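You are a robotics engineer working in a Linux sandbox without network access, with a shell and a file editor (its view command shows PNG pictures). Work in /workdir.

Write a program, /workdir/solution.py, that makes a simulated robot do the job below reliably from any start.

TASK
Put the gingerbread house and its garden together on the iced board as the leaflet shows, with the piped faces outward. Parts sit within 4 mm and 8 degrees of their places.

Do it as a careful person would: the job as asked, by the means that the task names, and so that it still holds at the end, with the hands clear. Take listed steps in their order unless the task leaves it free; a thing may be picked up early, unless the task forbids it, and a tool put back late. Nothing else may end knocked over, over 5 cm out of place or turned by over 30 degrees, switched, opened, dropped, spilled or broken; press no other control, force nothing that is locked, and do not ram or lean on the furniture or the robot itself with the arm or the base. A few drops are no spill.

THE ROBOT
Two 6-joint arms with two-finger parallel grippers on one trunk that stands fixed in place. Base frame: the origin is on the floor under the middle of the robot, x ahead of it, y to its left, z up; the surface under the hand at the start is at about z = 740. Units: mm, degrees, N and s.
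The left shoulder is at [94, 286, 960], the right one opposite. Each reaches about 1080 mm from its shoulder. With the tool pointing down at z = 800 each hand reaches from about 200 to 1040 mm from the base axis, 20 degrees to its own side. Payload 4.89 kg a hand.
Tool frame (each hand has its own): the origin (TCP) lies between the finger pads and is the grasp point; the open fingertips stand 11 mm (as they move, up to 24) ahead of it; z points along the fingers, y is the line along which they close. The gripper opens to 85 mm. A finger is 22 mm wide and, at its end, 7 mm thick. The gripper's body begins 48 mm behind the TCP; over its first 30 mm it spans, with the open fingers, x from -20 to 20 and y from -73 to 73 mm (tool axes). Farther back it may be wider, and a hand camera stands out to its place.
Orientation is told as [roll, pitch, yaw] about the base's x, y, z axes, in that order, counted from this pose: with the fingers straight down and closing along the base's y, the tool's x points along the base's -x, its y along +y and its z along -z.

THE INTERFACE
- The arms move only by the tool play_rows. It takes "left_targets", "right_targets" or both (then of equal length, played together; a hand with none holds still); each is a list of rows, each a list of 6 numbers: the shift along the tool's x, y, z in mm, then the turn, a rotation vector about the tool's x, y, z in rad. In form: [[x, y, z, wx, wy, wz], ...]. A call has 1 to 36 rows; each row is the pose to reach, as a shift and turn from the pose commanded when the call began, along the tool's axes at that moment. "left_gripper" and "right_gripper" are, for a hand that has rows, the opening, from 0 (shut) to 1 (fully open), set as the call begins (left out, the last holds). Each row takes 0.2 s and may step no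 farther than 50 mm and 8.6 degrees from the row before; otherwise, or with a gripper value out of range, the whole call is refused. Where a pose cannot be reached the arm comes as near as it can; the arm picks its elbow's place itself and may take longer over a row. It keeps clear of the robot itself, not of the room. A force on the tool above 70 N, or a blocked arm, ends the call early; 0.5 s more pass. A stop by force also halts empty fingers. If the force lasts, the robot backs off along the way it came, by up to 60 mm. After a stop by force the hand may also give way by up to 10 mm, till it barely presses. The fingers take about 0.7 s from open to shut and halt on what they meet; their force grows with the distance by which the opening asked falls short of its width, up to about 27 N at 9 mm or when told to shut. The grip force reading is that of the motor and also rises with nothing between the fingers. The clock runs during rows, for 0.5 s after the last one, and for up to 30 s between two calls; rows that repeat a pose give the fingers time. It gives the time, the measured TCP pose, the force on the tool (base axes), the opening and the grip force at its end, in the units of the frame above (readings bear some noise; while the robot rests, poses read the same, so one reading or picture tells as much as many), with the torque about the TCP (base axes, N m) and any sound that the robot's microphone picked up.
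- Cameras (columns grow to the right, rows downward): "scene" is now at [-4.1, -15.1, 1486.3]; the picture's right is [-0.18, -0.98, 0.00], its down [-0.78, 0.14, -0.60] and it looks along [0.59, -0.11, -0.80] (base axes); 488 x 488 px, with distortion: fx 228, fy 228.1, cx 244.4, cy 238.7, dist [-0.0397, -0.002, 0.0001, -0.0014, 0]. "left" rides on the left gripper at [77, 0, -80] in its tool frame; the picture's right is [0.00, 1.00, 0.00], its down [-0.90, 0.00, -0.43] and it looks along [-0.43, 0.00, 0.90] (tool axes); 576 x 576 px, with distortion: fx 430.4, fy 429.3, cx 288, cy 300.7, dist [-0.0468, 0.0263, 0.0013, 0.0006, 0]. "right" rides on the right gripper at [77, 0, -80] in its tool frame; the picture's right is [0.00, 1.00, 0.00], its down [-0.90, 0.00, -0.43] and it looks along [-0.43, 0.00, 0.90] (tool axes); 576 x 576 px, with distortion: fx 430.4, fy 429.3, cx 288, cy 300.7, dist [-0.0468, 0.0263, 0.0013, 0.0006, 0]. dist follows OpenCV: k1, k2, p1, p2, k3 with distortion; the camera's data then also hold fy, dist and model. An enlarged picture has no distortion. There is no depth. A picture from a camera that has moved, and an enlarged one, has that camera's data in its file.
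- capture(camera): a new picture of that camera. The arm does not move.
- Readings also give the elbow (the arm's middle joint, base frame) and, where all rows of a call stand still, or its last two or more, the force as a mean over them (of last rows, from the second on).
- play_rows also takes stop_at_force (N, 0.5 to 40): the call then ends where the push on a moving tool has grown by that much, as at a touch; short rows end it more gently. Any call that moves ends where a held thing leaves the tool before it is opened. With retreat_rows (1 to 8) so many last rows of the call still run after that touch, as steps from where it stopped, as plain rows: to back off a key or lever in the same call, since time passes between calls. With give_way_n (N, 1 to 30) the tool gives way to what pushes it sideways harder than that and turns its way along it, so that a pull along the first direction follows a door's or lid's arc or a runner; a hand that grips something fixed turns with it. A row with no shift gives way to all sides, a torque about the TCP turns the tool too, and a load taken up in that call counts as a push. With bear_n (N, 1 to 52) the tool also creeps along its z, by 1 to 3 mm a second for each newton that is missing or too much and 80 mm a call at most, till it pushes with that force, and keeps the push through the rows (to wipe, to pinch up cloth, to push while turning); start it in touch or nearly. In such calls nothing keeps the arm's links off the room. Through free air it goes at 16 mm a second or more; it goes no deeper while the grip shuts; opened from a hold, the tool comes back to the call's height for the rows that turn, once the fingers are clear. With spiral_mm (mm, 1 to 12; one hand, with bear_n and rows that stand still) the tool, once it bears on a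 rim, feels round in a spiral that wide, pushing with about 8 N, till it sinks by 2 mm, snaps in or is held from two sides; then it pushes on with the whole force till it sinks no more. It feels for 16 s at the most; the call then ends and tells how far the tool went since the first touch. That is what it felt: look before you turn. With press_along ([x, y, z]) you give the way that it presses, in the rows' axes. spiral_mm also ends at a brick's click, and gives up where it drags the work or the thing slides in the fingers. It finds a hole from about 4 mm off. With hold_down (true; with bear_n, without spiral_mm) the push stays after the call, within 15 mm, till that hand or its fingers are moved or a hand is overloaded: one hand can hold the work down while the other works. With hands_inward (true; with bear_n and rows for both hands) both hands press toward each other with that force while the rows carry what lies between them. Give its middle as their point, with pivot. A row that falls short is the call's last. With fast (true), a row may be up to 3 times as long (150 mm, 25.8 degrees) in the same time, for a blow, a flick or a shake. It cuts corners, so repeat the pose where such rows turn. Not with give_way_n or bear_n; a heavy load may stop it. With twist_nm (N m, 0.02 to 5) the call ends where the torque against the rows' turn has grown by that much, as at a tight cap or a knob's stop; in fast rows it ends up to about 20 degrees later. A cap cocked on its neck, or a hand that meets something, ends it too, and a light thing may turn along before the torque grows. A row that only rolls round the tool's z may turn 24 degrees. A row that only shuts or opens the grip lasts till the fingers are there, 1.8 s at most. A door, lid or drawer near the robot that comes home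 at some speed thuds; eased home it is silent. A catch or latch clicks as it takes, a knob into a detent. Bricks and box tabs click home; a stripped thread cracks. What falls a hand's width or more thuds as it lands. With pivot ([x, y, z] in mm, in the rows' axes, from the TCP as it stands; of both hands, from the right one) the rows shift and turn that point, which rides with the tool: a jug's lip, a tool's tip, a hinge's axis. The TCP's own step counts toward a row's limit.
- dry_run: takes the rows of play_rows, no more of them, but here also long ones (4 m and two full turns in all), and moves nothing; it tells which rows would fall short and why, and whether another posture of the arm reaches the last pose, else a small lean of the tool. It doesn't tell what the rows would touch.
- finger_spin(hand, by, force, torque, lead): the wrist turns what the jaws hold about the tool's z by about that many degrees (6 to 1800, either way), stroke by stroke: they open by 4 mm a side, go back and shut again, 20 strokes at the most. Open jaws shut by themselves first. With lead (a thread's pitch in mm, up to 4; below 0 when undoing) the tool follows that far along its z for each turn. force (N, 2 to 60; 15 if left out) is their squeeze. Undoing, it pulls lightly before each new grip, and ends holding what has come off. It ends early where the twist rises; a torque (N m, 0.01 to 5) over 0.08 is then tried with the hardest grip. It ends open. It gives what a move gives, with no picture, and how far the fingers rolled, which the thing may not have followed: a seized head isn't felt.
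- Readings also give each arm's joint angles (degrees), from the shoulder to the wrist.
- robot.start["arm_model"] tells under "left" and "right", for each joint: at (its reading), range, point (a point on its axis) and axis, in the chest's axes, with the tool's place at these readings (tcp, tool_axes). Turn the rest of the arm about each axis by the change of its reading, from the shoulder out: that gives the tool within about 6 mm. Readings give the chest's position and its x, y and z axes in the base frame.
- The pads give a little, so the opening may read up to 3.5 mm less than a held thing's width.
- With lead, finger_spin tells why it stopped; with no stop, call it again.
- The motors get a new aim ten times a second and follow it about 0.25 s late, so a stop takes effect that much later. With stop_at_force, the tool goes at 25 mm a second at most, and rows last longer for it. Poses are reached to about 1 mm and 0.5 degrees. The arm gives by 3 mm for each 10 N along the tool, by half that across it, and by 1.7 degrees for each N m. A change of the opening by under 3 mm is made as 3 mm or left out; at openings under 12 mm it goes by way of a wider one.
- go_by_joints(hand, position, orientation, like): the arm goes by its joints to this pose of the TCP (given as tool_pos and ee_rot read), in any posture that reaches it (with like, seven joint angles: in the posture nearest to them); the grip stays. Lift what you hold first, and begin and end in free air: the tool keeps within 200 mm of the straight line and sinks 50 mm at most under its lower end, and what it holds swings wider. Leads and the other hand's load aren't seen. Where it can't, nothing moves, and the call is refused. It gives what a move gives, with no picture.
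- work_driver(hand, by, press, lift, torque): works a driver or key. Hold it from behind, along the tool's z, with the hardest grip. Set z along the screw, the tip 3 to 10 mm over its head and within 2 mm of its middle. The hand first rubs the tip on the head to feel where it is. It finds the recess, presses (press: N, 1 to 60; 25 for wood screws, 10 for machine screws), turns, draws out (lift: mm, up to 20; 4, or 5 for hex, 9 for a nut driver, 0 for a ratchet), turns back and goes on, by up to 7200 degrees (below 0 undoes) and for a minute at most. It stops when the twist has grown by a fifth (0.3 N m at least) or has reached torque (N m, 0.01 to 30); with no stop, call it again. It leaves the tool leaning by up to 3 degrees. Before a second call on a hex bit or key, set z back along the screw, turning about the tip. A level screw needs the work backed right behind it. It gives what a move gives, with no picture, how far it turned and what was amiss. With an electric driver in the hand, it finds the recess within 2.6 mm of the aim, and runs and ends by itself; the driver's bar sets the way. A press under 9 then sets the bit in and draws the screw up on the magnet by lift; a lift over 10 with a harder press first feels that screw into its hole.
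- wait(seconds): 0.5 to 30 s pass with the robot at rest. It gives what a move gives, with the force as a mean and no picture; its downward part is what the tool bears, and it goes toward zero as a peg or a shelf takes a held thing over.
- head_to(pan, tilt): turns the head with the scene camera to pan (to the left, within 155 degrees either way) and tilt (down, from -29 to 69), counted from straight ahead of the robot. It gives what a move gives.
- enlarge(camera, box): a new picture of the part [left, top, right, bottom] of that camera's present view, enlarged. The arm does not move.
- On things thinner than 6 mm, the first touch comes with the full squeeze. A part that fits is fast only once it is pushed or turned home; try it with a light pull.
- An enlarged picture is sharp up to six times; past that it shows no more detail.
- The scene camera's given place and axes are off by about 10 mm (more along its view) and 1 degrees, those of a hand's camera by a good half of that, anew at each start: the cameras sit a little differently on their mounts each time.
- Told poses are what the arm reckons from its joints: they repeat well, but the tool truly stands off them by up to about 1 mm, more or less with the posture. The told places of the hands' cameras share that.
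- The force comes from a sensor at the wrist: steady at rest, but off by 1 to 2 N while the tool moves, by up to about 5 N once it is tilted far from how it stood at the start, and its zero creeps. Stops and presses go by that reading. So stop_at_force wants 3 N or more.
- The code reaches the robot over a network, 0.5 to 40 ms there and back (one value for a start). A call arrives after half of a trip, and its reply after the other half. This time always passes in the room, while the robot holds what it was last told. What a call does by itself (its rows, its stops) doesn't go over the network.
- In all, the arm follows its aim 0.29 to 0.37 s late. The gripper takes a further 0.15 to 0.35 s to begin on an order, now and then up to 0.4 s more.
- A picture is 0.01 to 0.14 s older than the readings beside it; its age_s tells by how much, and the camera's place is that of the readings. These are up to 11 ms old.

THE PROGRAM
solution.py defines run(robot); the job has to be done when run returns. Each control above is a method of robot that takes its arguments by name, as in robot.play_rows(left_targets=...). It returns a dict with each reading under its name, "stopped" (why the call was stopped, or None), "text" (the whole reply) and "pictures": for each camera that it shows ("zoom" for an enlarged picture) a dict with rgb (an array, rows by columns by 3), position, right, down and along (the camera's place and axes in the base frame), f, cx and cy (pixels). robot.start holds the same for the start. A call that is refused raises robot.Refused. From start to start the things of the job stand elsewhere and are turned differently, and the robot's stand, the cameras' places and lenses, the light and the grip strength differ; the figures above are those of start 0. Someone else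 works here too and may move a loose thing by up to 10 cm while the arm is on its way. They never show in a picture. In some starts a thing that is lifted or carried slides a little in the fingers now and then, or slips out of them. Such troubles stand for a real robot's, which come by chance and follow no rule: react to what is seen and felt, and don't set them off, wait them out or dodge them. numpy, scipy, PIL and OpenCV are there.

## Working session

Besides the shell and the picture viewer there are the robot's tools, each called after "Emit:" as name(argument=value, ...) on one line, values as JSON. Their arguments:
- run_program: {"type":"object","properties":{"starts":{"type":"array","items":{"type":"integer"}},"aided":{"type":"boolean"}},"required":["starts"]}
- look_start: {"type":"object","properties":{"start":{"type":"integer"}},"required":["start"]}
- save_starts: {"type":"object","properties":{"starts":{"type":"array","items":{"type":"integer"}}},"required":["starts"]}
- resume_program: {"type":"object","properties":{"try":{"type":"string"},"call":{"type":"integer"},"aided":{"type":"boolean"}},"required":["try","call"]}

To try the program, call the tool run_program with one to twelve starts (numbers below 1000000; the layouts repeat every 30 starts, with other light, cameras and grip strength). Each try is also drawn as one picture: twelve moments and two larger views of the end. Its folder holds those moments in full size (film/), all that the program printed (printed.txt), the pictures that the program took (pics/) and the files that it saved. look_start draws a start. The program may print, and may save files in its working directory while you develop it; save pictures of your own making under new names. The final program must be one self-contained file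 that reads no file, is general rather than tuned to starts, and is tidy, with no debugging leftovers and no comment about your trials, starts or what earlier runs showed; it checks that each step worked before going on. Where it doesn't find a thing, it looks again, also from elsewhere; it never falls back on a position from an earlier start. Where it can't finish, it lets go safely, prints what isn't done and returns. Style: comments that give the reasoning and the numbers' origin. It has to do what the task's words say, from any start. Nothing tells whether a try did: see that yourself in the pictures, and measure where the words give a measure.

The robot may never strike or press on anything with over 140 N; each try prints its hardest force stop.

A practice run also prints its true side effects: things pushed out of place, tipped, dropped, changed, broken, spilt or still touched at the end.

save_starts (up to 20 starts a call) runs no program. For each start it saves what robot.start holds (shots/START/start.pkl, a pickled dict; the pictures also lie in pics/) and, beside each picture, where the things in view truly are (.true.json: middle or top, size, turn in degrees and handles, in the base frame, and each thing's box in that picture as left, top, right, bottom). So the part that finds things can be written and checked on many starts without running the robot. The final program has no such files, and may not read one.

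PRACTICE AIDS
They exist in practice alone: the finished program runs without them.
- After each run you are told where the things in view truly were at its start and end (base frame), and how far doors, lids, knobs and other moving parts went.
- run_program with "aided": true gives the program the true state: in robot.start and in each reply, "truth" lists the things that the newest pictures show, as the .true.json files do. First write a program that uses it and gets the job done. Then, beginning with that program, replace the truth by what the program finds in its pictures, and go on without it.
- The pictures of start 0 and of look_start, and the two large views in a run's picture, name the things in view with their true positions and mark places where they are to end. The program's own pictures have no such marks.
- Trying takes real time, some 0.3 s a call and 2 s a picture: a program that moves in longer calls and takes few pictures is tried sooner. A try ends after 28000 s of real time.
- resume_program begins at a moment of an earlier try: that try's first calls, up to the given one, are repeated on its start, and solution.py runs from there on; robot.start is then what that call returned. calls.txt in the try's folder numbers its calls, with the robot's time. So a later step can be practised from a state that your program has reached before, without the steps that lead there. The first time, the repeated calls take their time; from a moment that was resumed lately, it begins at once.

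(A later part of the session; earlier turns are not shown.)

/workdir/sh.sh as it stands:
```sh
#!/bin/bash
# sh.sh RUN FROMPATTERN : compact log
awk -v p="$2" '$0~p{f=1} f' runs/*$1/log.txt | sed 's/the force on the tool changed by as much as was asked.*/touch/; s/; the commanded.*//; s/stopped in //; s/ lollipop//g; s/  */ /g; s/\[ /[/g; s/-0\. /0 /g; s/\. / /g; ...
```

Emit:
run_program(starts=[0,1,2,3,4,5,6,7,8,9], aided=true)

```text
start 0: the program ran to its end; ended at 607 s after 345 calls; force stops 0; side effects: none; picture: runs/044_start0/film.png
truly, at the start (base frame, mm): iced cake board middle [709.0, -69.0, 755.0], turned 101.0 degrees; gingerbread wall middle [814.0, -331.0, 785.0], turned 114.0 degrees; door gable middle [704.0, -379.0, 812.0], turned 114.0 degrees; gingerbread roof middle [659.0, 254.0, 797.0], turned 91.0 degrees; gingerbread wall middle [759.0, -355.0, 785.0], turned 114.0 degrees; window gable middle [649.0, -403.0, 812.0], turned 114.0 degrees; gingerbread roof middle [599.0, 253.0, 797.0], turned 91.0 degrees; tall tree biscuit middle [721.0, 185.0, 794.0], turned 91.0 degrees; short tree biscuit middle [718.0, 325.0, 780.0], turned 91.0 degrees; red lollipop middle [533.0, 270.0, 748.0], turned 9.0 degrees; yellow lollipop middle [899.0, 149.0, 748.0], turned -58.0 degrees; candy stick middle [834.0, 257.0, 765.0], turned 91.0 degrees; leaflet middle [392.0, -126.0, 873.0], turned 94.0 degrees; biscuit rack middle [732.0, -367.0, 751.0], turned 114.0 degrees; biscuit rack middle [719.0, 255.0, 752.0], turned 91.0 degrees
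truly, at the end (base frame, mm): iced cake board middle [709.0, -69.0, 755.0], turned 101.0 degrees; gingerbread wall middle [673.0, -36.0, 791.0], turned -169.0 degrees; door gable middle [704.0, -379.0, 812.0], turned 114.0 degrees; gingerbread roof middle [659.0, 254.0, 797.0], turned 91.0 degrees; gingerbread wall middle [759.0, -355.0, 785.0], turned 114.0 degrees; window gable middle [649.0, -403.0, 812.0], turned 114.0 degrees; gingerbread roof middle [599.0, 253.0, 797.0], turned 91.0 degrees; tall tree biscuit middle [721.0, 185.0, 794.0], turned 84.0 degrees; short tree biscuit middle [718.0, 325.0, 780.0], turned 91.0 degrees; gingerbread fence middle [790.0, -55.0, 774.0], turned 100.0 degrees; red lollipop middle [533.0, 270.0, 748.0], turned 9.0 degrees; yellow lollipop middle [899.0, 149.0, 748.0], turned -58.0 degrees; candy stick middle [835.0, 259.0, 765.0], turned -89.0 degrees
Trying again, as the arm stopped: forced slip.
Trying again, as the arm stopped: forced slip.
Trying again, as the arm stopped: forced slip.
Not in place: left wall, door gable, window gable, right roof, left roof, tall tree, short tree, red lollipop, yellow lollipop.

start 1: the program ran to its end; ended at 474 s after 237 calls; force stops 0; side effects: none; picture: runs/044_start1/film.png
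truly, at the start (base frame, mm): iced cake board middle [815.0, -231.0, 755.0], turned 78.0 degrees; gingerbread wall middle [859.0, -512.0, 785.0], turned 80.0 degrees; door gable middle [741.0, -491.0, 812.0], turned 80.0 degrees; gingerbread roof middle [677.0, 94.0, 797.0], turned 89.0 degrees; gingerbread wall middle [800.0, -501.0, 785.0], turned 80.0 degrees; window gable middle [682.0, -480.0, 812.0], turned 80.0 degrees; gingerbread roof middle [617.0, 95.0, 797.0], turned 89.0 degrees; tall tree biscuit middle [736.0, 23.0, 794.0], turned 89.0 degrees; short tree biscuit middle [738.0, 163.0, 780.0], turned 89.0 degrees; gingerbread fence middle [737.0, 93.0, 768.0], turned 89.0 degrees; red lollipop middle [646.0, -10.0, 754.0], turned -129.0 degrees; yellow lollipop middle [798.0, -61.0, 748.0], turned 178.0 degrees; candy stick middle [852.0, 91.0, 765.0], turned 89.0 degrees; leaflet middle [454.0, -248.0, 873.0], turned 85.0 degrees; biscuit rack middle [770.0, -496.0, 751.0], turned 80.0 degrees; biscuit rack middle [737.0, 93.0, 752.0], turned 89.0 degrees
truly, at the end (base frame, mm): iced cake board middle [815.0, -231.0, 755.0], turned 78.0 degrees; gingerbread wall middle [859.0, -512.0, 785.0], turned 80.0 degrees; door gable middle [741.0, -491.0, 812.0], turned 80.0 degrees; gingerbread roof middle [677.0, 94.0, 797.0], turned 89.0 degrees; gingerbread wall middle [800.0, -501.0, 785.0], turned 80.0 degrees; window gable middle [682.0, -480.0, 812.0], turned 80.0 degrees; gingerbread roof middle [617.0, 95.0, 797.0], turned 89.0 degrees; tall tree biscuit middle [736.0, 23.0, 794.0], turned 89.0 degrees; short tree biscuit middle [738.0, 163.0, 780.0], turned 89.0 degrees; gingerbread fence middle [521.0, 48.0, 743.0], turned -16.0 degrees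; red lollipop middle [646.0, -10.0, 754.0], turned -129.0 degrees; yellow lollipop middle [798.0, -61.0, 748.0], turned 178.0 degrees; candy stick middle [852.0, 91.0, 765.0], turned 89.0 degrees
Trying again, as the arm stopped: stopped in row 6 (right hand): the held thing left the tool; the commanded pose is now the measured one.
Trying again, as the arm stopped: forced slip.
Trying again, as the hands can't meet at the fence.
Trying again, as the hands can't meet at the fence.
Trying again, as the hands can't meet at the fence.
Trying again, as the hands can't meet at the fence.
Trying again, as the hands can't meet at the fence.
Trying again, as the hands can't meet at the fence.
Trying again, as the hands can't meet at the fence.
Trying again, as the hands can't meet at the fence.
Trying again, as the hands can't meet at the fence.
Not in place: right wall, left wall, door gable, window gable, right roof, left roof, candy stick, tall tree, short tree, fence, red lollipop, yellow lollipop.

start 2: the program ran to its end; ended at 999 s after 547 calls; force stops 0; side effects: none; picture: runs/044_start2/film.png
truly, at the start (base frame, mm): iced cake board middle [858.0, -97.0, 755.0], turned -2.0 degrees; gingerbread wall middle [859.0, -391.0, 785.0], turned 61.0 degrees; door gable middle [754.0, -332.0, 812.0], turned 61.0 degrees; gingerbread roof middle [742.0, 169.0, 797.0], turned 79.0 degrees; gingerbread wall middle [806.0, -361.0, 785.0], turned 61.0 degrees; window gable middle [702.0, -302.0, 812.0], turned 61.0 degrees; gingerbread roof middle [683.0, 180.0, 797.0], turned 79.0 degrees; tall tree biscuit middle [788.0, 89.0, 794.0], turned 79.0 degrees; short tree biscuit middle [815.0, 226.0, 780.0], turned 79.0 degrees; gingerbread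 fence middle [801.0, 157.0, 768.0], turned 79.0 degrees; red lollipop middle [985.0, 156.0, 748.0], turned 68.0 degrees; yellow lollipop middle [831.0, 70.0, 758.0], turned -70.0 degrees; candy stick middle [914.0, 136.0, 765.0], turned 79.0 degrees; leaflet middle [514.0, -134.0, 873.0], turned 91.0 degrees; biscuit rack middle [780.0, -346.0, 751.0], turned 61.0 degrees; biscuit rack middle [801.0, 157.0, 752.0], turned 79.0 degrees
truly, at the end (base frame, mm): iced cake board middle [858.0, -97.0, 755.0], turned -2.0 degrees; gingerbread wall middle [898.0, -68.0, 791.0], turned 88.0 degrees; door gable middle [754.0, -332.0, 812.0], turned 61.0 degrees; gingerbread roof middle [742.0, 169.0, 797.0], turned 79.0 degrees; gingerbread wall middle [806.0, -361.0, 785.0], turned 61.0 degrees; window gable middle [702.0, -302.0, 812.0], turned 61.0 degrees; gingerbread roof middle [683.0, 180.0, 797.0], turned 79.0 degrees; tall tree biscuit middle [814.0, 24.0, 757.0], turned 62.0 degrees; short tree biscuit middle [814.0, 226.0, 780.0], turned 79.0 degrees; gingerbread fence middle [855.0, -179.0, 774.0], turned -1.0 degrees; red lollipop middle [985.0, 156.0, 748.0], turned 68.0 degrees; yellow lollipop middle [833.0, 103.0, 758.0], turned 84.0 degrees; candy stick middle [914.0, 136.0, 765.0], turned -101.0 degrees
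Trying again, as the arm stopped: forced slip.
Trying again, as the fingers didn't get the fence.
Trying again, as the fingers didn't get the fence.
Trying again, as the arm stopped: forced slip.
Trying again, as the arm stopped: forced slip.
Trying again, as the candy stick isn't where it was.
Trying again, as the candy stick doesn't go into its seat.
Not in place: left wall, door gable, window gable, right roof, left roof, tall tree, short tree, red lollipop, yellow lollipop.

start 3: the program ran to its end; ended at 754 s after 422 calls; force stops 0; side effects: none; picture: runs/044_start3/film.png
truly, at the start (base frame, mm): iced cake board middle [743.0, -91.0, 755.0], turned 93.0 degrees; gingerbread wall middle [865.0, -356.0, 785.0], turned 91.0 degrees; door gable middle [745.0, -359.0, 812.0], turned 91.0 degrees; gingerbread roof middle [688.0, 198.0, 797.0], turned 89.0 degrees; gingerbread wall middle [805.0, -357.0, 785.0], turned 91.0 degrees; window gable middle [685.0, -360.0, 812.0], turned 91.0 degrees; gingerbread roof middle [628.0, 200.0, 797.0], turned 89.0 degrees; tall tree biscuit middle [746.0, 127.0, 794.0], turned 89.0 degrees; short tree biscuit middle [750.0, 267.0, 780.0], turned 89.0 degrees; gingerbread fence middle [748.0, 197.0, 768.0], turned 89.0 degrees; red lollipop middle [751.0, 355.0, 748.0], turned -123.0 degrees; yellow lollipop middle [591.0, 212.0, 748.0], turned -27.0 degrees; candy stick middle [863.0, 194.0, 765.0], turned 89.0 degrees; leaflet middle [425.0, -20.0, 873.0], turned 95.0 degrees; biscuit rack middle [748.0, 197.0, 752.0], turned 89.0 degrees
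truly, at the end (base frame, mm): iced cake board middle [743.0, -91.0, 755.0], turned 93.0 degrees; gingerbread wall middle [865.0, -356.0, 785.0], turned 91.0 degrees; door gable middle [745.0, -359.0, 812.0], turned 91.0 degrees; gingerbread roof middle [688.0, 198.0, 797.0], turned 89.0 degrees; gingerbread wall middle [805.0, -357.0, 785.0], turned 91.0 degrees; window gable middle [686.0, -359.0, 812.0], turned 92.0 degrees; gingerbread roof middle [628.0, 200.0, 797.0], turned 89.0 degrees; tall tree biscuit middle [797.0, -185.0, 800.0], turned 93.0 degrees; short tree biscuit middle [750.0, 267.0, 780.0], turned 89.0 degrees; gingerbread fence middle [748.0, 201.0, 768.0], turned 89.0 degrees; red lollipop middle [751.0, 355.0, 748.0], turned -123.0 degrees; yellow lollipop middle [591.0, 212.0, 748.0], turned -27.0 degrees; candy stick middle [863.0, 194.0, 765.0], turned 89.0 degrees
Trying again, as the arm stopped: forced slip.
Trying again, as the arm stopped: forced slip.
Trying again, as the arm stopped: stopped in row 7 (right hand): the held thing left the tool; the commanded pose is now the measured one.
Trying again, as the arm stopped: stopped in row 7 (right hand): the held thing left the tool; the commanded pose is now the measured one.
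Trying again, as the arm stopped: forced slip.
Not in place: right wall, left wall, door gable, left roof, candy stick, short tree, fence, red lollipop, yellow lollipop.

start 4: the program ran to its end; ended at 387 s after 184 calls; force stops 0; side effects: none; picture: runs/044_start4/film.png
truly, at the start (base frame, mm): iced cake board middle [822.0, -251.0, 755.0], turned -82.0 degrees; gingerbread wall middle [818.0, -488.0, 785.0], turned 98.0 degrees; door gable middle [700.0, -506.0, 812.0], turned 98.0 degrees; gingerbread roof middle [731.0, 22.0, 797.0], turned 99.0 degrees; gingerbread wall middle [759.0, -497.0, 785.0], turned 98.0 degrees; window gable middle [640.0, -515.0, 812.0], turned 98.0 degrees; gingerbread roof middle [671.0, 13.0, 797.0], turned 99.0 degrees; tall tree biscuit middle [800.0, -38.0, 794.0], turned 99.0 degrees; short tree biscuit middle [780.0, 100.0, 780.0], turned 99.0 degrees; gingerbread fence middle [790.0, 31.0, 768.0], turned 99.0 degrees; red lollipop middle [856.0, 64.0, 758.0], turned -11.0 degrees; yellow lollipop middle [618.0, -128.0, 748.0], turned 65.0 degrees; candy stick middle [904.0, 48.0, 765.0], turned 99.0 degrees; leaflet middle [460.0, -375.0, 873.0], turned 84.0 degrees; biscuit rack middle [729.0, -501.0, 751.0], turned 98.0 degrees; biscuit rack middle [790.0, 31.0, 752.0], turned 99.0 degrees
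truly, at the end (base frame, mm): iced cake board middle [822.0, -251.0, 755.0], turned -82.0 degrees; gingerbread wall middle [818.0, -488.0, 785.0], turned 98.0 degrees; door gable middle [700.0, -506.0, 812.0], turned 98.0 degrees; gingerbread roof middle [730.0, 22.0, 797.0], turned 98.0 degrees; gingerbread wall middle [759.0, -497.0, 785.0], turned 98.0 degrees; window gable middle [640.0, -515.0, 812.0], turned 98.0 degrees; gingerbread roof middle [671.0, 13.0, 797.0], turned 99.0 degrees; tall tree biscuit middle [800.0, -38.0, 794.0], turned 99.0 degrees; short tree biscuit middle [780.0, 100.0, 780.0], turned 99.0 degrees; gingerbread fence middle [536.0, -41.0, 743.0], turned 98.0 degrees; red lollipop middle [857.0, 64.0, 758.0], turned -11.0 degrees; yellow lollipop middle [618.0, -128.0, 748.0], turned 65.0 degrees; candy stick middle [904.0, 48.0, 765.0], turned 99.0 degrees
Trying again, as the arm stopped: forced slip.
Trying again, as the hands can't meet at the fence.
Trying again, as the hands can't meet at the fence.
Trying again, as the hands can't meet at the fence.
Trying again, as the hands can't meet at the fence.
Trying again, as the hands can't meet at the fence.
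Trying again, as the hands can't meet at the fence.
Trying again, as the hands can't meet at the fence.
Trying again, as the hands can't meet at the fence.
Trying again, as the hands can't meet at the fence.
Trying again, as the hands can't meet at the fence.
Trying again, as the hands can't meet at the fence.
Not in place: right wall, left wall, door gable, window gable, right roof, left roof, candy stick, tall tree, short tree, fence, red lollipop, yellow lollipop.

start 5: the program ran to its end; ended at 1127 s after 602 calls; force stops 0; side effects: ginger fence broken; picture: runs/044_start5/film.png
truly, at the start (base frame, mm): iced cake board middle [685.0, -300.0, 755.0], turned -90.0 degrees; gingerbread wall middle [783.0, -563.0, 785.0], turned 84.0 degrees; door gable middle [664.0, -550.0, 812.0], turned 84.0 degrees; gingerbread roof middle [671.0, -24.0, 797.0], turned 101.0 degrees; gingerbread wall middle [724.0, -556.0, 785.0], turned 84.0 degrees; window gable middle [604.0, -544.0, 812.0], turned 84.0 degrees; gingerbread roof middle [612.0, -36.0, 797.0], turned 101.0 degrees; tall tree biscuit middle [743.0, -82.0, 794.0], turned 101.0 degrees; short tree biscuit middle [717.0, 56.0, 780.0], turned 101.0 degrees; gingerbread fence middle [730.0, -13.0, 768.0], turned 101.0 degrees; red lollipop middle [696.0, 163.0, 748.0], turned -89.0 degrees; yellow lollipop middle [773.0, 115.0, 752.0], turned -157.0 degrees; candy stick middle [843.0, 9.0, 765.0], turned 101.0 degrees; leaflet middle [412.0, -233.0, 873.0], turned 96.0 degrees; biscuit rack middle [730.0, -13.0, 752.0], turned 101.0 degrees
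truly, at the end (base frame, mm): iced cake board middle [685.0, -300.0, 755.0], turned -90.0 degrees; gingerbread wall middle [783.0, -563.0, 785.0], turned 84.0 degrees; door gable middle [664.0, -550.0, 812.0], turned 84.0 degrees; gingerbread roof middle [671.0, -24.0, 797.0], turned 101.0 degrees; gingerbread wall middle [724.0, -556.0, 785.0], turned 84.0 degrees; window gable middle [605.0, -545.0, 812.0], turned 84.0 degrees; gingerbread roof middle [612.0, -36.0, 797.0], turned 101.0 degrees; tall tree biscuit middle [743.0, -82.0, 794.0], turned 101.0 degrees; short tree biscuit middle [717.0, 56.0, 780.0], turned 101.0 degrees; gingerbread fence middle [603.0, -300.0, 771.0], turned -91.0 degrees; red lollipop middle [696.0, 163.0, 748.0], turned -89.0 degrees; yellow lollipop middle [773.0, 114.0, 752.0], turned -157.0 degrees; candy stick middle [843.0, 8.0, 765.0], turned -79.0 degrees
Trying again, as the arm stopped: forced slip.
Trying again, as the fingers didn't get the fence.
Trying again, as the fingers didn't get the fence.
Trying again, as the fingers didn't get the fence.
Trying again, as the fingers didn't get the fence.
Trying again, as the fence has slid in the fingers.
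Trying again, as the fence isn't where it was let go.
Trying again, as the arm stopped: forced slip.
Trying again, as the arm stopped: forced slip.
Not in place: right wall, left wall, door gable, right roof, left roof, tall tree, short tree, fence, red lollipop, yellow lollipop.

start 6: the program ran to its end; ended at 878 s after 496 calls; force stops 0; side effects: none; picture: runs/044_start6/film.png
truly, at the start (base frame, mm): iced cake board middle [773.0, -176.0, 755.0], turned 85.0 degrees; gingerbread wall middle [911.0, -410.0, 785.0], turned 94.0 degrees; door gable middle [791.0, -418.0, 812.0], turned 94.0 degrees; gingerbread roof middle [756.0, 146.0, 797.0], turned 91.0 degrees; gingerbread wall middle [851.0, -414.0, 785.0], turned 94.0 degrees; window gable middle [732.0, -422.0, 812.0], turned 94.0 degrees; gingerbread roof middle [696.0, 146.0, 797.0], turned 91.0 degrees; tall tree biscuit middle [817.0, 77.0, 794.0], turned 91.0 degrees; short tree biscuit middle [816.0, 217.0, 780.0], turned 91.0 degrees; gingerbread fence middle [816.0, 147.0, 768.0], turned 91.0 degrees; red lollipop middle [1012.0, -18.0, 747.0], turned -148.0 degrees; yellow lollipop middle [986.0, 172.0, 748.0], turned 150.0 degrees; candy stick middle [931.0, 148.0, 765.0], turned 91.0 degrees; leaflet middle [498.0, -65.0, 873.0], turned 79.0 degrees; biscuit rack middle [816.0, 147.0, 752.0], turned 91.0 degrees
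truly, at the end (base frame, mm): iced cake board middle [773.0, -176.0, 755.0], turned 85.0 degrees; gingerbread wall middle [747.0, -133.0, 791.0], turned 175.0 degrees; door gable middle [792.0, -418.0, 812.0], turned 94.0 degrees; gingerbread roof middle [756.0, 146.0, 797.0], turned 91.0 degrees; gingerbread wall middle [851.0, -414.0, 785.0], turned 94.0 degrees; window gable middle [732.0, -422.0, 812.0], turned 94.0 degrees; gingerbread roof middle [696.0, 146.0, 797.0], turned 91.0 degrees; tall tree biscuit middle [816.0, -278.0, 800.0], turned 85.0 degrees; short tree biscuit middle [816.0, 217.0, 780.0], turned 91.0 degrees; gingerbread fence middle [816.0, 147.0, 768.0], turned 91.0 degrees; red lollipop middle [1012.0, -18.0, 747.0], turned -148.0 degrees; yellow lollipop middle [986.0, 172.0, 748.0], turned 150.0 degrees; candy stick middle [931.0, 148.0, 765.0], turned -89.0 degrees
Trying again, as the arm stopped: forced slip.
Trying again, as the arm stopped: forced slip.
Trying again, as the arm stopped: forced slip.
Trying again, as the arm stopped: stopped in row 16 (left hand): the held thing left the tool; the commanded pose is now the measured one.
Not in place: left wall, door gable, window gable, right roof, left roof, short tree, fence, red lollipop, yellow lollipop.

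start 7: the program ran to its end; ended at 610 s after 317 calls; force stops 0; side effects: ginger roof0 broken; picture: runs/044_start7/film.png
truly, at the start (base frame, mm): iced cake board middle [760.0, -107.0, 755.0], turned -176.0 degrees; gingerbread wall middle [887.0, -328.0, 785.0], turned 103.0 degrees; door gable middle [770.0, -355.0, 812.0], turned 103.0 degrees; gingerbread roof middle [726.0, 267.0, 797.0], turned 78.0 degrees; gingerbread wall middle [829.0, -342.0, 785.0], turned 103.0 degrees; window gable middle [712.0, -369.0, 812.0], turned 103.0 degrees; gingerbread roof middle [667.0, 279.0, 797.0], turned 78.0 degrees; tall tree biscuit middle [770.0, 186.0, 794.0], turned 78.0 degrees; short tree biscuit middle [799.0, 323.0, 780.0], turned 78.0 degrees; gingerbread fence middle [785.0, 254.0, 768.0], turned 78.0 degrees; red lollipop middle [818.0, 148.0, 753.0], turned -10.0 degrees; yellow lollipop middle [931.0, 83.0, 748.0], turned -162.0 degrees; candy stick middle [897.0, 231.0, 765.0], turned 78.0 degrees; leaflet middle [446.0, -88.0, 873.0], turned 93.0 degrees; biscuit rack middle [785.0, 254.0, 752.0], turned 78.0 degrees; biscuit rack middle [800.0, -348.0, 751.0], turned 103.0 degrees
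truly, at the end (base frame, mm): iced cake board middle [760.0, -107.0, 755.0], turned -176.0 degrees; gingerbread wall middle [887.0, -328.0, 785.0], turned 103.0 degrees; door gable middle [770.0, -355.0, 812.0], turned 103.0 degrees; gingerbread roof middle [634.0, 103.0, 732.0], turned 77.0 degrees; gingerbread wall middle [803.0, -133.0, 791.0], turned 94.0 degrees; window gable middle [712.0, -369.0, 812.0], turned 103.0 degrees; gingerbread roof middle [658.0, 281.0, 797.0], turned 78.0 degrees; tall tree biscuit middle [770.0, 186.0, 794.0], turned 78.0 degrees; short tree biscuit middle [659.0, -64.0, 786.0], turned -176.0 degrees; gingerbread fence middle [788.0, 254.0, 768.0], turned 78.0 degrees; red lollipop middle [818.0, 148.0, 753.0], turned -14.0 degrees; yellow lollipop middle [931.0, 83.0, 748.0], turned -162.0 degrees; candy stick middle [897.0, 231.0, 765.0], turned 78.0 degrees
Trying again, as the arm stopped: forced slip.
Trying again, as the arm stopped: forced slip.
Trying again, as the arm stopped: forced slip.
Stopped, as -0.00823529411764706 is not a number from 0 to 1.
Not in place: right wall, door gable, window gable, right roof, left roof, candy stick, tall tree, fence, red lollipop, yellow lollipop.

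start 8: the program ran to its end; ended at 735 s after 399 calls; force stops 0; side effects: none; picture: runs/044_start8/film.png
truly, at the start (base frame, mm): iced cake board middle [765.0, -197.0, 755.0], turned 85.0 degrees; gingerbread wall middle [851.0, -486.0, 785.0], turned 111.0 degrees; door gable middle [739.0, -528.0, 812.0], turned 111.0 degrees; gingerbread roof middle [718.0, 71.0, 797.0], turned 88.0 degrees; gingerbread wall middle [795.0, -507.0, 785.0], turned 111.0 degrees; window gable middle [683.0, -550.0, 812.0], turned 111.0 degrees; gingerbread roof middle [658.0, 73.0, 797.0], turned 88.0 degrees; tall tree biscuit middle [776.0, 0.0, 794.0], turned 88.0 degrees; short tree biscuit middle [780.0, 140.0, 780.0], turned 88.0 degrees; gingerbread fence middle [778.0, 70.0, 768.0], turned 88.0 degrees; red lollipop middle [908.0, -147.0, 748.0], turned 175.0 degrees; yellow lollipop middle [936.0, -64.0, 748.0], turned -76.0 degrees; candy stick middle [893.0, 66.0, 765.0], turned 88.0 degrees; leaflet middle [499.0, -261.0, 873.0], turned 87.0 degrees; biscuit rack middle [778.0, 70.0, 752.0], turned 88.0 degrees; biscuit rack middle [767.0, -518.0, 751.0], turned 111.0 degrees
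truly, at the end (base frame, mm): iced cake board middle [765.0, -197.0, 755.0], turned 85.0 degrees; gingerbread wall middle [851.0, -486.0, 785.0], turned 111.0 degrees; door gable middle [739.0, -528.0, 812.0], turned 111.0 degrees; gingerbread roof middle [718.0, 71.0, 797.0], turned 88.0 degrees; gingerbread wall middle [795.0, -507.0, 785.0], turned 111.0 degrees; window gable middle [684.0, -553.0, 812.0], turned 111.0 degrees; gingerbread roof middle [658.0, 73.0, 797.0], turned 88.0 degrees; tall tree biscuit middle [776.0, 0.0, 794.0], turned 88.0 degrees; short tree biscuit middle [780.0, 140.0, 780.0], turned 88.0 degrees; gingerbread fence middle [848.0, -203.0, 774.0], turned 85.0 degrees; red lollipop middle [908.0, -147.0, 748.0], turned 175.0 degrees; yellow lollipop middle [936.0, -64.0, 748.0], turned -76.0 degrees; candy stick middle [894.0, 66.0, 765.0], turned 88.0 degrees
Trying again, as the arm stopped: forced slip.
Trying again, as the arm stopped: forced slip.
Trying again, as the arm stopped: forced slip.
Not in place: right wall, left wall, door gable, window gable, right roof, left roof, tall tree, short tree, red lollipop, yellow lollipop.

start 9: the program ran to its end; ended at 828 s after 449 calls; force stops 0; side effects: none; picture: runs/044_start9/film.png
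truly, at the start (base frame, mm): iced cake board middle [834.0, -166.0, 755.0], turned -162.0 degrees; gingerbread wall middle [865.0, -428.0, 785.0], turned 96.0 degrees; door gable middle [746.0, -441.0, 812.0], turned 96.0 degrees; gingerbread roof middle [774.0, 131.0, 797.0], turned 82.0 degrees; gingerbread wall middle [806.0, -435.0, 785.0], turned 96.0 degrees; window gable middle [686.0, -447.0, 812.0], turned 96.0 degrees; gingerbread roof middle [715.0, 139.0, 797.0], turned 82.0 degrees; tall tree biscuit middle [823.0, 53.0, 794.0], turned 82.0 degrees; short tree biscuit middle [843.0, 191.0, 780.0], turned 82.0 degrees; gingerbread fence middle [833.0, 122.0, 768.0], turned 82.0 degrees; red lollipop middle [781.0, 238.0, 754.0], turned -46.0 degrees; yellow lollipop middle [739.0, 91.0, 758.0], turned -11.0 degrees; candy stick middle [947.0, 105.0, 765.0], turned 82.0 degrees; leaflet middle [498.0, -186.0, 873.0], turned 79.0 degrees; biscuit rack middle [833.0, 122.0, 752.0], turned 82.0 degrees
truly, at the end (base frame, mm): iced cake board middle [834.0, -166.0, 755.0], turned -162.0 degrees; gingerbread wall middle [865.0, -428.0, 785.0], turned 96.0 degrees; door gable middle [746.0, -441.0, 812.0], turned 96.0 degrees; gingerbread roof middle [773.0, 130.0, 797.0], turned 81.0 degrees; gingerbread wall middle [882.0, -181.0, 791.0], turned 109.0 degrees; window gable middle [686.0, -447.0, 812.0], turned 96.0 degrees; gingerbread roof middle [713.0, 139.0, 797.0], turned 82.0 degrees; tall tree biscuit middle [831.0, 51.0, 794.0], turned 82.0 degrees; short tree biscuit middle [842.0, 191.0, 780.0], turned 82.0 degrees; gingerbread fence middle [809.0, -88.0, 774.0], turned -162.0 degrees; red lollipop middle [779.0, 237.0, 754.0], turned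 -46.0 degrees; yellow lollipop middle [737.0, 91.0, 758.0], turned -11.0 degrees; candy stick middle [945.0, 105.0, 765.0], turned 82.0 degrees
Trying again, as the arm stopped: forced slip.
Trying again, as the arm stopped: forced slip.
Trying again, as the arm stopped: forced slip.
Trying again, as the candy stick has slipped out.
Not in place: right wall, door gable, window gable, right roof, left roof, tall tree, short tree, red lollipop, yellow lollipop.
```

```bash
cd /workdir && for s in 0 1 2 3 4 5 6 7 8 9; do echo "== $s"; grep -E "DROP|RESULT|RESCUE|MISHAP|found|handed|took|^real" runs/044_start$s/log.txt | grep -v -E "forced slip|survey took|search took" | sed -E 's/np\.str_//; s/  */ /g; s/\[ /[/g; s/; the commanded.*//; s/call //' | uniq -f 3 | cut -c1-150; done
```

```text
== 0
 found True
DROP fence row 4 81 [736.9 172.5 951.2]
 found [700.8 219.4 760.5] y [0.35 0.03 -0.94] z [-0.94 0. -0.35] ('gingerbread fence', array([1.8, 1.4, -0.5]), 115, 91.0)
take 107 fence ('left', 'RESCUE w56 slant 90', 'tilt 5/-1')
 handed right 6.8 4.2
RESULT fence ok
DROP right wall row 3 197 [766.3 -251.5 941.3]
 found [786.2 -310.1 783.4] y [-0.89 -0.46 -0.01] z [-0. -0. 1.] ('gingerbread wall', array([1.2, 0.9, -1.6]), 0, 118.0)
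RESULT right wall ok
DROP candy stick row 5 278 [799.2 222.4 943.4]
 found [802.4 244.5 758.5] y [-0.8 0.15 -0.58] z [0.57 -0.11 -0.81] ('candy stick', array([0.4, 1.5, 3.5]), 3, 79.0)
RESULT candy stick ok
real 711s
== 1
 found True
MISHAP 78 the arm stopped: stopped in row 6 (right hand): the held thing left the tool
 found [736.4 92.3 766.4] y [-1. 0.01 0.02] z [0.02 0.01 1. ] ('gingerbread fence', array([-0.6, -0.7, -1.6]), 0, 90.0)
DROP fence row 3 122 [753.3 22.3 940.8]
 found [701.3 77.9 756.7] y [-0.27 -0.01 -0.96] z [-0.96 0.02 0.27] ('gingerbread fence', array([-0.7, -1.1, -3.3]), 68, 89.0)
take 152 fence ('right', 'RESCUE w56 slant 90', 'tilt 0/-1')
 handed left 6.0 26.5
MISHAP 196 the hands can't meet at the fence
MISHAP 229 the fence can't be brought to its place
RESULT fence FAILED the fence can't be brought to its place
real 495s
== 2
 found True
DROP fence row 4 82 [786.7 105.8 947. ]
 found [769.5 80.1 760.3] y [-0.21 -0.44 0.87] z [-0.4 -0.78 -0.49] ('gingerbread fence', array([-1.5, -0.9, -1.7]), 119, -27.0)
take 110 fence ('right', 'RESCUE w56 slant 90', 'tilt 0/-1')
MISHAP 130 the fingers didn't get the fence
 found [768.9 81.1 760.7] y [-0.23 -0.46 0.86] z [-0.38 -0.77 -0.51] ('gingerbread fence', array([-1.1, -0.9, -1.3]), 121, -27.0)
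take 152 fence ('left', 'RESCUE w56 slant 90', 'tilt 0/-1')
MISHAP 171 the fingers didn't get the fence
 found [769.6 82. 760.3] y [-0.33 -0.47 0.82] z [-0.47 -0.67 -0.57] ('gingerbread fence', array([-1.4, -1. , -1.7]), 121, -35.0)
take 191 fence ('left', 'RESCUE w7 slant 28', 'tilt 27/-1')
 handed right 6.5 18.7
RESULT fence ok
DROP right wall row 6 274 [886.2 -200.4 945.4]
 found [962.1 -307.3 747.8] y [0.05 0.09 0.99] z [-0.21 -0.97 0.1 ] ('gingerbread wall', array([0.1, -0.3, -0.2]), 84, -12.0)
take 302 right wall ('right', 'RESCUE w70 slant 90', 'tilt 14/-1')
 handed left 6.5 18.9
RESULT right wall ok
DROP candy stick row 7 386 [860. -37.6 944.8]
 found [858.2 -17.2 763.3] y [-0.97 0.09 -0.24] z [0.23 -0.08 -0.97] ('candy stick', array([-1.8, -2.2, 2.3]), 23, 84.0)
MISHAP 417 the candy stick isn't where it was
 found [858.1 -17. 763.6] y [-0.96 0.09 -0.26] z [0.26 -0.08 -0.96] ('candy stick', array([-1.9, -2. , 2.6]), 23, 84.0)
MISHAP 514 the candy stick doesn't go into its seat
RESULT candy stick ok
real 1201s
== 3
 found True
DROP tall tree row 10 82 [775.4 -190.4 944.4]
 found [777.6 -142.7 797.8] y [-1. 0.01 -0.01] z [-0.01 0. 1. ] ('tall tree biscuit', array([0.6, 1.3, -2.2]), 0, 89.0)
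RESULT tall tree ok
DROP window gable row 11 160 [679.8 -241.3 943. ]
 found [648.1 -276.9 801. ] y [-0.46 0.89 -0. ] z [-0.01 0. 1. ] ('window gable', array([1.1, 1.1, -2. ]), 0, 27.0)
MISHAP 199 the arm stopped: stopped in row 7 (right hand): the held thing left the tool
 found [552.7 -310.1 801.2] y [-0.5 0.86 -0. ] z [-0. 0. 1.] ('window gable', array([0.7, 0.9, -1.8]), 0, 30.0)
MISHAP 240 the arm stopped: stopped in row 7 (right hand): the held thing left the tool
RESULT window gable ok
DROP right roof row 5 280 [709.1 110.4 932.4]
 found [714.5 89.4 755.2] y [-0. 0.26 -0.97] z [-0.01 0.97 0.26] ('gingerbread roof', array([-0.5, 2.4, 0.2]), 106, -180.0)
take 308 right roof ('left', 'RESCUE w7 slant 28', 'tilt 47/-1')
 handed right 4.8 34.4
RESULT right roof ok
real 893s
== 4
 found True
DROP fence row 5 84 [771. -27.6 945. ]
 found [756.8 10. 759.4] y [-0.33 -0.05 -0.94] z [-0.93 -0.14 0.33] ('gingerbread fence', array([-0.2, 1. , -0.6]), 67, 99.0)
take 115 fence ('right', 'RESCUE w56 slant 90', 'tilt 4/-1')
MISHAP 136 the hands can't meet at the fence
MISHAP 177 the fence can't be brought to its place
RESULT fence FAILED the fence can't be brought to its place
real 448s
== 5
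 found True
DROP fence row 8 84 [685.9 -106.2 950.3]
 found [725.5 -134.6 748.7] y [0.04 -0.2 0.98] z [0.95 -0.29 -0.09] ('gingerbread fence', array([-0.5, -0.6, -1.3]), 96, 72.0)
take 112 fence ('right', 'RESCUE w36 slant 90', 'tilt 25/-1')
MISHAP 129 the fingers didn't get the fence
 found [726.4 -134.3 746.3] y [0.25 -0.26 0.93] z [0.91 -0.25 -0.32] ('gingerbread fence', array([0.4, -0.3, -3.7]), 96, 71.0)
take 151 fence ('right', 'RESCUE w36 slant 90', 'tilt 19/-1')
MISHAP 171 the fingers didn't get the fence
 found [723.1 -133.7 746.6] y [0.26 -0.27 0.93] z [0.91 -0.25 -0.33] ('gingerbread fence', array([1.1, -0.7, -3.4]), 96, 71.0)
take 193 fence ('right', 'RESCUE w36 slant 90', 'tilt 19/-1')
MISHAP 213 the fingers didn't get the fence
 found [721.2 -132.9 745.7] y [0.37 -0.29 0.88] z [0.87 -0.24 -0.44] ('gingerbread fence', array([1.2, -0.9, -4.3]), 97, 71.0)
take 236 fence ('right', 'RESCUE w36 slant 90', 'tilt 35/-1')
MISHAP 256 the fingers didn't get the fence
 found [716.8 -131.6 747.3] y [0.39 -0.27 0.88] z [0.85 -0.26 -0.46] ('gingerbread fence', array([0.8, -0.6, -2.7]), 97, 71.0)
take 280 fence ('left', 'RESCUE w56 slant 90', 'tilt 7/-1')
 handed right 6.7 6.0
MISHAP 323 the fence has slid in the fingers
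MISHAP 400 the fence isn't where it was let go
 found [470.4 -130. 790.9] y [-0.86 0.09 -0.51] z [0.52 0.23 -0.83] ('leaflet', array([58.4, 103. , -82.1]), 0, 96.0)
MISHAP 426 the fence can't be brought to its place
RESULT fence FAILED the fence can't be brought to its place
DROP window gable row 9 443 [720.6 -310.9 982. ]
 found [703.7 -360.6 826.8] y [-1. 0.03 0.01] z [-0. -0.18 0.98] ('window gable', array([-0.3, -0.6, -1.2]), 10, 88.0)
RESULT window gable ok
DROP candy stick row 3 536 [814.6 -47.1 943.8]
 found [829.7 -2.2 756.3] y [0.98 0.21 0.04] z [-0.04 -0.01 1. ] ('candy stick', array([-0.3, -1.2, 1.3]), 24, 102.0)
RESULT candy stick ok
real 1172s
== 6
 found True
DROP tall tree row 5 85 [821.8 -99.6 946.6]
 found [784.2 -66. 758.5] y [-0. -0. -1.] z [0.15 -0.99 0. ] ('tall tree biscuit', array([-0.8, 1. , -0.5]), 90, -171.0)
take 113 tall tree ('left', 'RESCUE w36 slant 90', 'tilt 0/-1')
 handed right 5.9 31.3
RESULT tall tree ok
DROP right wall row 9 192 [774.4 -195.9 946.2]
 found [883.1 -209.4 763.8] y [0.32 0.03 0.95] z [0.51 0.84 -0.2 ] ('gingerbread wall', array([-0.9, 0.6, -1.2]), 101, 146.0)
take 219 right wall ('right', 'RESCUE w70 slant 90', 'tilt 18/-1')
 handed left 6.5 4.7
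 handed right 6.5 3.3
 put took 85s
RESULT right wall ok
DROP candy stick row 9 391 [882.3 83.8 944.6]
 found [898.3 97.3 756.3] y [-0.71 0.63 0.32] z [0.25 -0.19 0.95] ('candy stick', array([-0.7, 0.3, 1.3]), 147, 49.0)
MISHAP 430 the arm stopped: stopped in row 16 (left hand): the held thing left the tool
 found [927.2 157.5 767.2] y [0.88 -0.07 0.47] z [-0.46 0.12 0.88] ('candy stick', array([-0.8, 0.5, 0.2]), 158, 83.0)
RESULT candy stick ok
real 984s
== 7
 found True
DROP short tree row 3 81 [764. 277. 939.8]
 found [784.9 287.3 775.3] y [-0.85 0.19 0.49] z [0.06 -0.9 0.44] ('short tree biscuit', array([-0.1, 0.3, -0.7]), 64, 36.0)
take 107 short tree ('left', 'RESCUE w7 slant 0', 'tilt 32/-1')
 handed right 6.9 8.1
RESULT short tree ok
DROP left wall row 8 186 [800. -152.9 886.7]
 found [788. -142.1 789. ] y [-1. -0.09 -0.01] z [-0.01 -0. 1. ] ('gingerbread wall', array([1. , -0.1, -2. ]), 0, 95.0)
RESULT left wall ok
DROP right roof row 11 269 [675.6 167.9 1004.6]
 found [633.7 145.7 753.7] y [0.06 0.17 -0.98] z [-0.96 0.29 -0.01] ('gingerbread roof', array([0.7, -0.3, -1.3]), 90, 73.0)
take 295 right roof ('left', 'RESCUE w7 slant 28', 'tilt 53/-1')
real 662s
== 8
 found True
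DROP fence row 11 81 [829.8 -209.4 914.3]
 found [822.1 -180.1 773. ] y [-1. 0.08 -0.02] z [-0.02 -0.01 1. ] ('gingerbread fence', array([1.1, 0.9, -1. ]), 0, 85.0)
RESULT fence ok
DROP window gable row 6 156 [668.7 -474. 984.1]
 found [642.7 -425.4 751.7] y [0. -0.19 -0.98] z [-0.61 0.77 -0.15] ('window gable', array([1.7, -0.4, -0.3]), 99, 37.0)
take 183 window gable ('right', 'RESCUE w7 slant 28', 'tilt 51/-1')
 handed left 6.1 7.3
 handed right 5.2 37.9
RESULT window gable ok
DROP candy stick row 7 333 [852.7 32. 945. ]
 found [879.3 39. 755. ] y [0.61 -0.4 0.68] z [0.56 -0.38 -0.73] ('candy stick', array([1.3, 1. , -0. ]), 108, 56.0)
RESULT candy stick ok
real 828s
== 9
 found True
DROP fence row 8 78 [812. 88.2 943.3]
 found [806.6 60.9 772.8] y [-0.79 -0.11 0.6 ] z [-0.34 -0.73 -0.59] ('gingerbread fence', array([-0.4, -0.1, -1.2]), 126, -53.0)
take 103 fence ('left', 'RESCUE w7 slant 15', 'tilt 24/-1')
 handed right 6.8 5.1
 handed left 6.8 4.5
 handed right 6.8 7.3
RESULT fence ok
DROP left wall row 7 233 [863.5 -233.5 946.6]
 found [948.6 -298.8 749.8] y [0.05 -0.12 0.99] z [0.77 -0.63 -0.12] ('gingerbread wall', array([-0.4, 0.2, -1.2]), 96, 50.0)
take 261 left wall ('right', 'RESCUE w70 slant 90', 'tilt 19/-1')
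 handed left 6.8 7.1
RESULT left wall ok
DROP candy stick row 10 350 [853.6 -171.1 939.3]
 found [858.8 -109.9 763.4] y [-0.12 0.83 -0.55] z [0.02 -0.55 -0.83] ('candy stick', array([-0.2, 0.1, 2.4]), 44, -174.0)
MISHAP 422 the candy stick has slipped out
 found [945. 105.3 764.7] y [0.75 -0.1 0.65] z [0.64 -0.09 -0.76] ('candy stick', array([0. , 0.3, -0.3]), 90, 82.0)
RESULT candy stick ok
real 944s
```

```bash
cd /workdir && bash sh.sh 044_start1 "RESCUE" 170 | head -32; echo; bash sh.sh 044_start4 "RESCUE" 170 | head -14; echo; bash sh.sh 044_start7 "call 295" 170 | head -14; echo; grep -h -A12 "^hand_over" runs/044_start*/log.txt | grep -E "jaws|handed" | sed 's/  */ /g' | tr '\n' ';' | sed 's/; handed[^;]*;/\n/g'
```

```text
take call 152 fence ('right', 'RESCUE w56 slant 90', 'tilt 0/-1')
 f24 s49 fence [0.1 -2.1 2.1 -0.4 -0.2 -0.8] 0.86; garden rack [-0.1 -2.2 -0.8 0 0 0.2] 0.98;
 jaws 54.0 -> 54.8, 2.8 N
 jaws 53.2 -> 54.5, 4.8 N
hand_over call 168 fence
 f25 s52 fence [0.1 1.5 -1 6.1 -0.3 -0.2] 0.83;
 f26 s52 fence [0.1 2.4 -1.7 7.4 -0.8 -0.3] 0.85;
 f27 s52 fence [0.1 -0.1 0 -0.4 -0.3 -0.1] 0.88;
 f28 s55 fence [-0.1 -0.5 0.5 0.7 0 0.4] 0.75;
 f29 s55 fence [-0.3 -0.5 0.8 0.5 -0.2 0.5] 0.72;
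 f30 s55 fence [0 0 -0.1 0.1 0.1 0.1] 0.76;
 f31 s58 fence [0.1 0.5 0.1 0.2 -0.1 0.2] 0.62;
 f32 s58 fence [0 0.5 0.3 0.3 -0.3 0.4] 0.57;
 f33 s58 fence [0.1 0.6 0 0.9 0 0 ] 0.73;
 jaws 5.0 -> 6.0, 26.5 N
 handed left 6.0 26.5
plan call 192 fence 
 cost inf moves 0
hand_over call 192 fence
 f34 s61 fence [0.3 0.1 -1.2 -0.1 0 0.2] 0.65;
 f35 s61 fence [0.5 -0.3 -0.8 -0.4 0.4 -0.4] 0.53;
 f36 s61 fence [0 0.2 -0.8 0.1 -0.3 0.4] 0.64;
MISHAP call 196 the hands can't meet at the fence
plan call 197 fence 
 cost inf moves 0
hand_over call 197 fence
 f37 s64 fence [0 0.1 -0.2 -0.1 0 0.2] 0.65;
 f38 s64 fence [0 -0.5 0.5 -0.4 0.2 -0.6] 0.56;
 f39 s64 fence [0 0.2 -0.6 0.2 -0.1 0.3] 0.63;
MISHAP call 200 the hands can't meet at the fence
plan call 201 fence 
 cost inf moves 0

take call 115 fence ('right', 'RESCUE w56 slant 90', 'tilt 4/-1')
 f17 s37 fence [-0.6 -0.9 -0.2 -0.2 0.2 -0.3] 0.70; garden rack [0.6 1.4 -0.6 0 0 0.1] 0.81;
 jaws 54.0 -> 55.2, 1.9 N
 jaws 53.6 -> 54.9, 2.9 N
 STOP call 131 row 3 (right hand): the held thing left the tool
 jaws 53.3 -> 54.9, 3.7 N
hand_over call 133 fence
 f18 s40 fence [0.9 1.2 -2 4.5 -0.3 -0.5] 0.79;
 f19 s40 fence [0.8 7.8 9.8 31.5 -0.1 -0.2] 0.36;
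 f20 s40 fence [0.1 0.5 -0.1 0.2 0 0 ] 0.39;
MISHAP call 136 the hands can't meet at the fence
plan call 137 fence 
 cost inf moves 0
hand_over call 137 fence

plan call 295 right roof 
 cost inf moves 0
take call 295 right roof ('left', 'RESCUE w7 slant 28', 'tilt 53/-1')
 f54 s101 right roof [-0.6 1.8 -0.6 0.5 0 0.1] 0.96; garden rack [-0.3 -1.3 -0.1 0 0 -1.4] 0.64;
 jaws 5.0 -> 5.7, 0.0 N
 jaws 4.1 -> 3.6, 0.0 N
 jaws 2.0 -> 0.9, 0.0 N
real 662s

 jaws 5.0 -> 7.2, 3.9 N
 jaws 5.0 -> 6.0, 26.5 N
 jaws 5.0 -> 6.5, 19.2 N
 jaws 5.0 -> 6.5, 18.9 N
 jaws 5.0 -> 5.1, 1.8 N; jaws 3.5 -> 4.8, 34.1 N
 jaws 5.0 -> 6.7, 6.3 N
 jaws 5.0 -> 5.9, 30.7 N
 jaws 5.0 -> 6.8, 5.3 N
 jaws 5.0 -> 6.5, 3.3 N
 jaws 5.0 -> 6.9, 8.4 N
 jaws 5.0 -> 6.1, 2.6 N; jaws 4.5 -> 5.7, 7.6 N
 jaws 5.0 -> 5.2, 38.1 N
 jaws 5.0 -> 6.8, 4.6 N
 jaws 5.0 -> 6.8, 3.5 N
 jaws 5.0 -> 6.8, 7.4 N
 jaws 5.0 -> 6.8, 7.8 N
```

```bash
cd /workdir && export OMP_NUM_THREADS=1 OPENBLAS_NUM_THREADS=1; cat vf.py; python3 vf.py 044_start4 330 17 18:b 20 >/dev/null; cp pics/a.png pics/a1.png; ls runs/044_start7/film | head -20
```

```text
# vf.py RUN size fit[:when[:partname]] ... -> pics/a.png
from dev import *
ims=[];lab=[];size=int(sys.argv[2])
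for a in sys.argv[3:]:
    a=a.split(':');S,B,sh,f=getfit(sys.argv[1],int(a[0]),'before' if len(a)>1 and a[1]=='b' else 'after')
    for k in sh[:3]:
        box=None
        if len(a)>2:
            b=[B[n] for n in B if a[2] in n][0];p=apply(S.seen_from(k,b),b.corners);px=k.pixels(p);c=(px.min(0)+px.max(0))/2;r=min(max(px.max(0)-px.min(0))*.5+50,288);c=c.clip(r,576-r);box=np.r_[c-r,c+r].astype(int)
        ims.append(draw(S,k,None,size/(576 if box is None else box[2]-box[0]),box=box));lab.append(a[0]+k.camera)
mont(ims,min(len(ims),max(2,1600//size)),'pics/a.png',size,lab)
00_0s.png
01_25s.png
02_55s.png
03_90s.png
04_122s.png
05_163s.png
06_205s.png
07_263s.png
08_330s.png
09_410s.png
10_512s.png
11_610s.png
```

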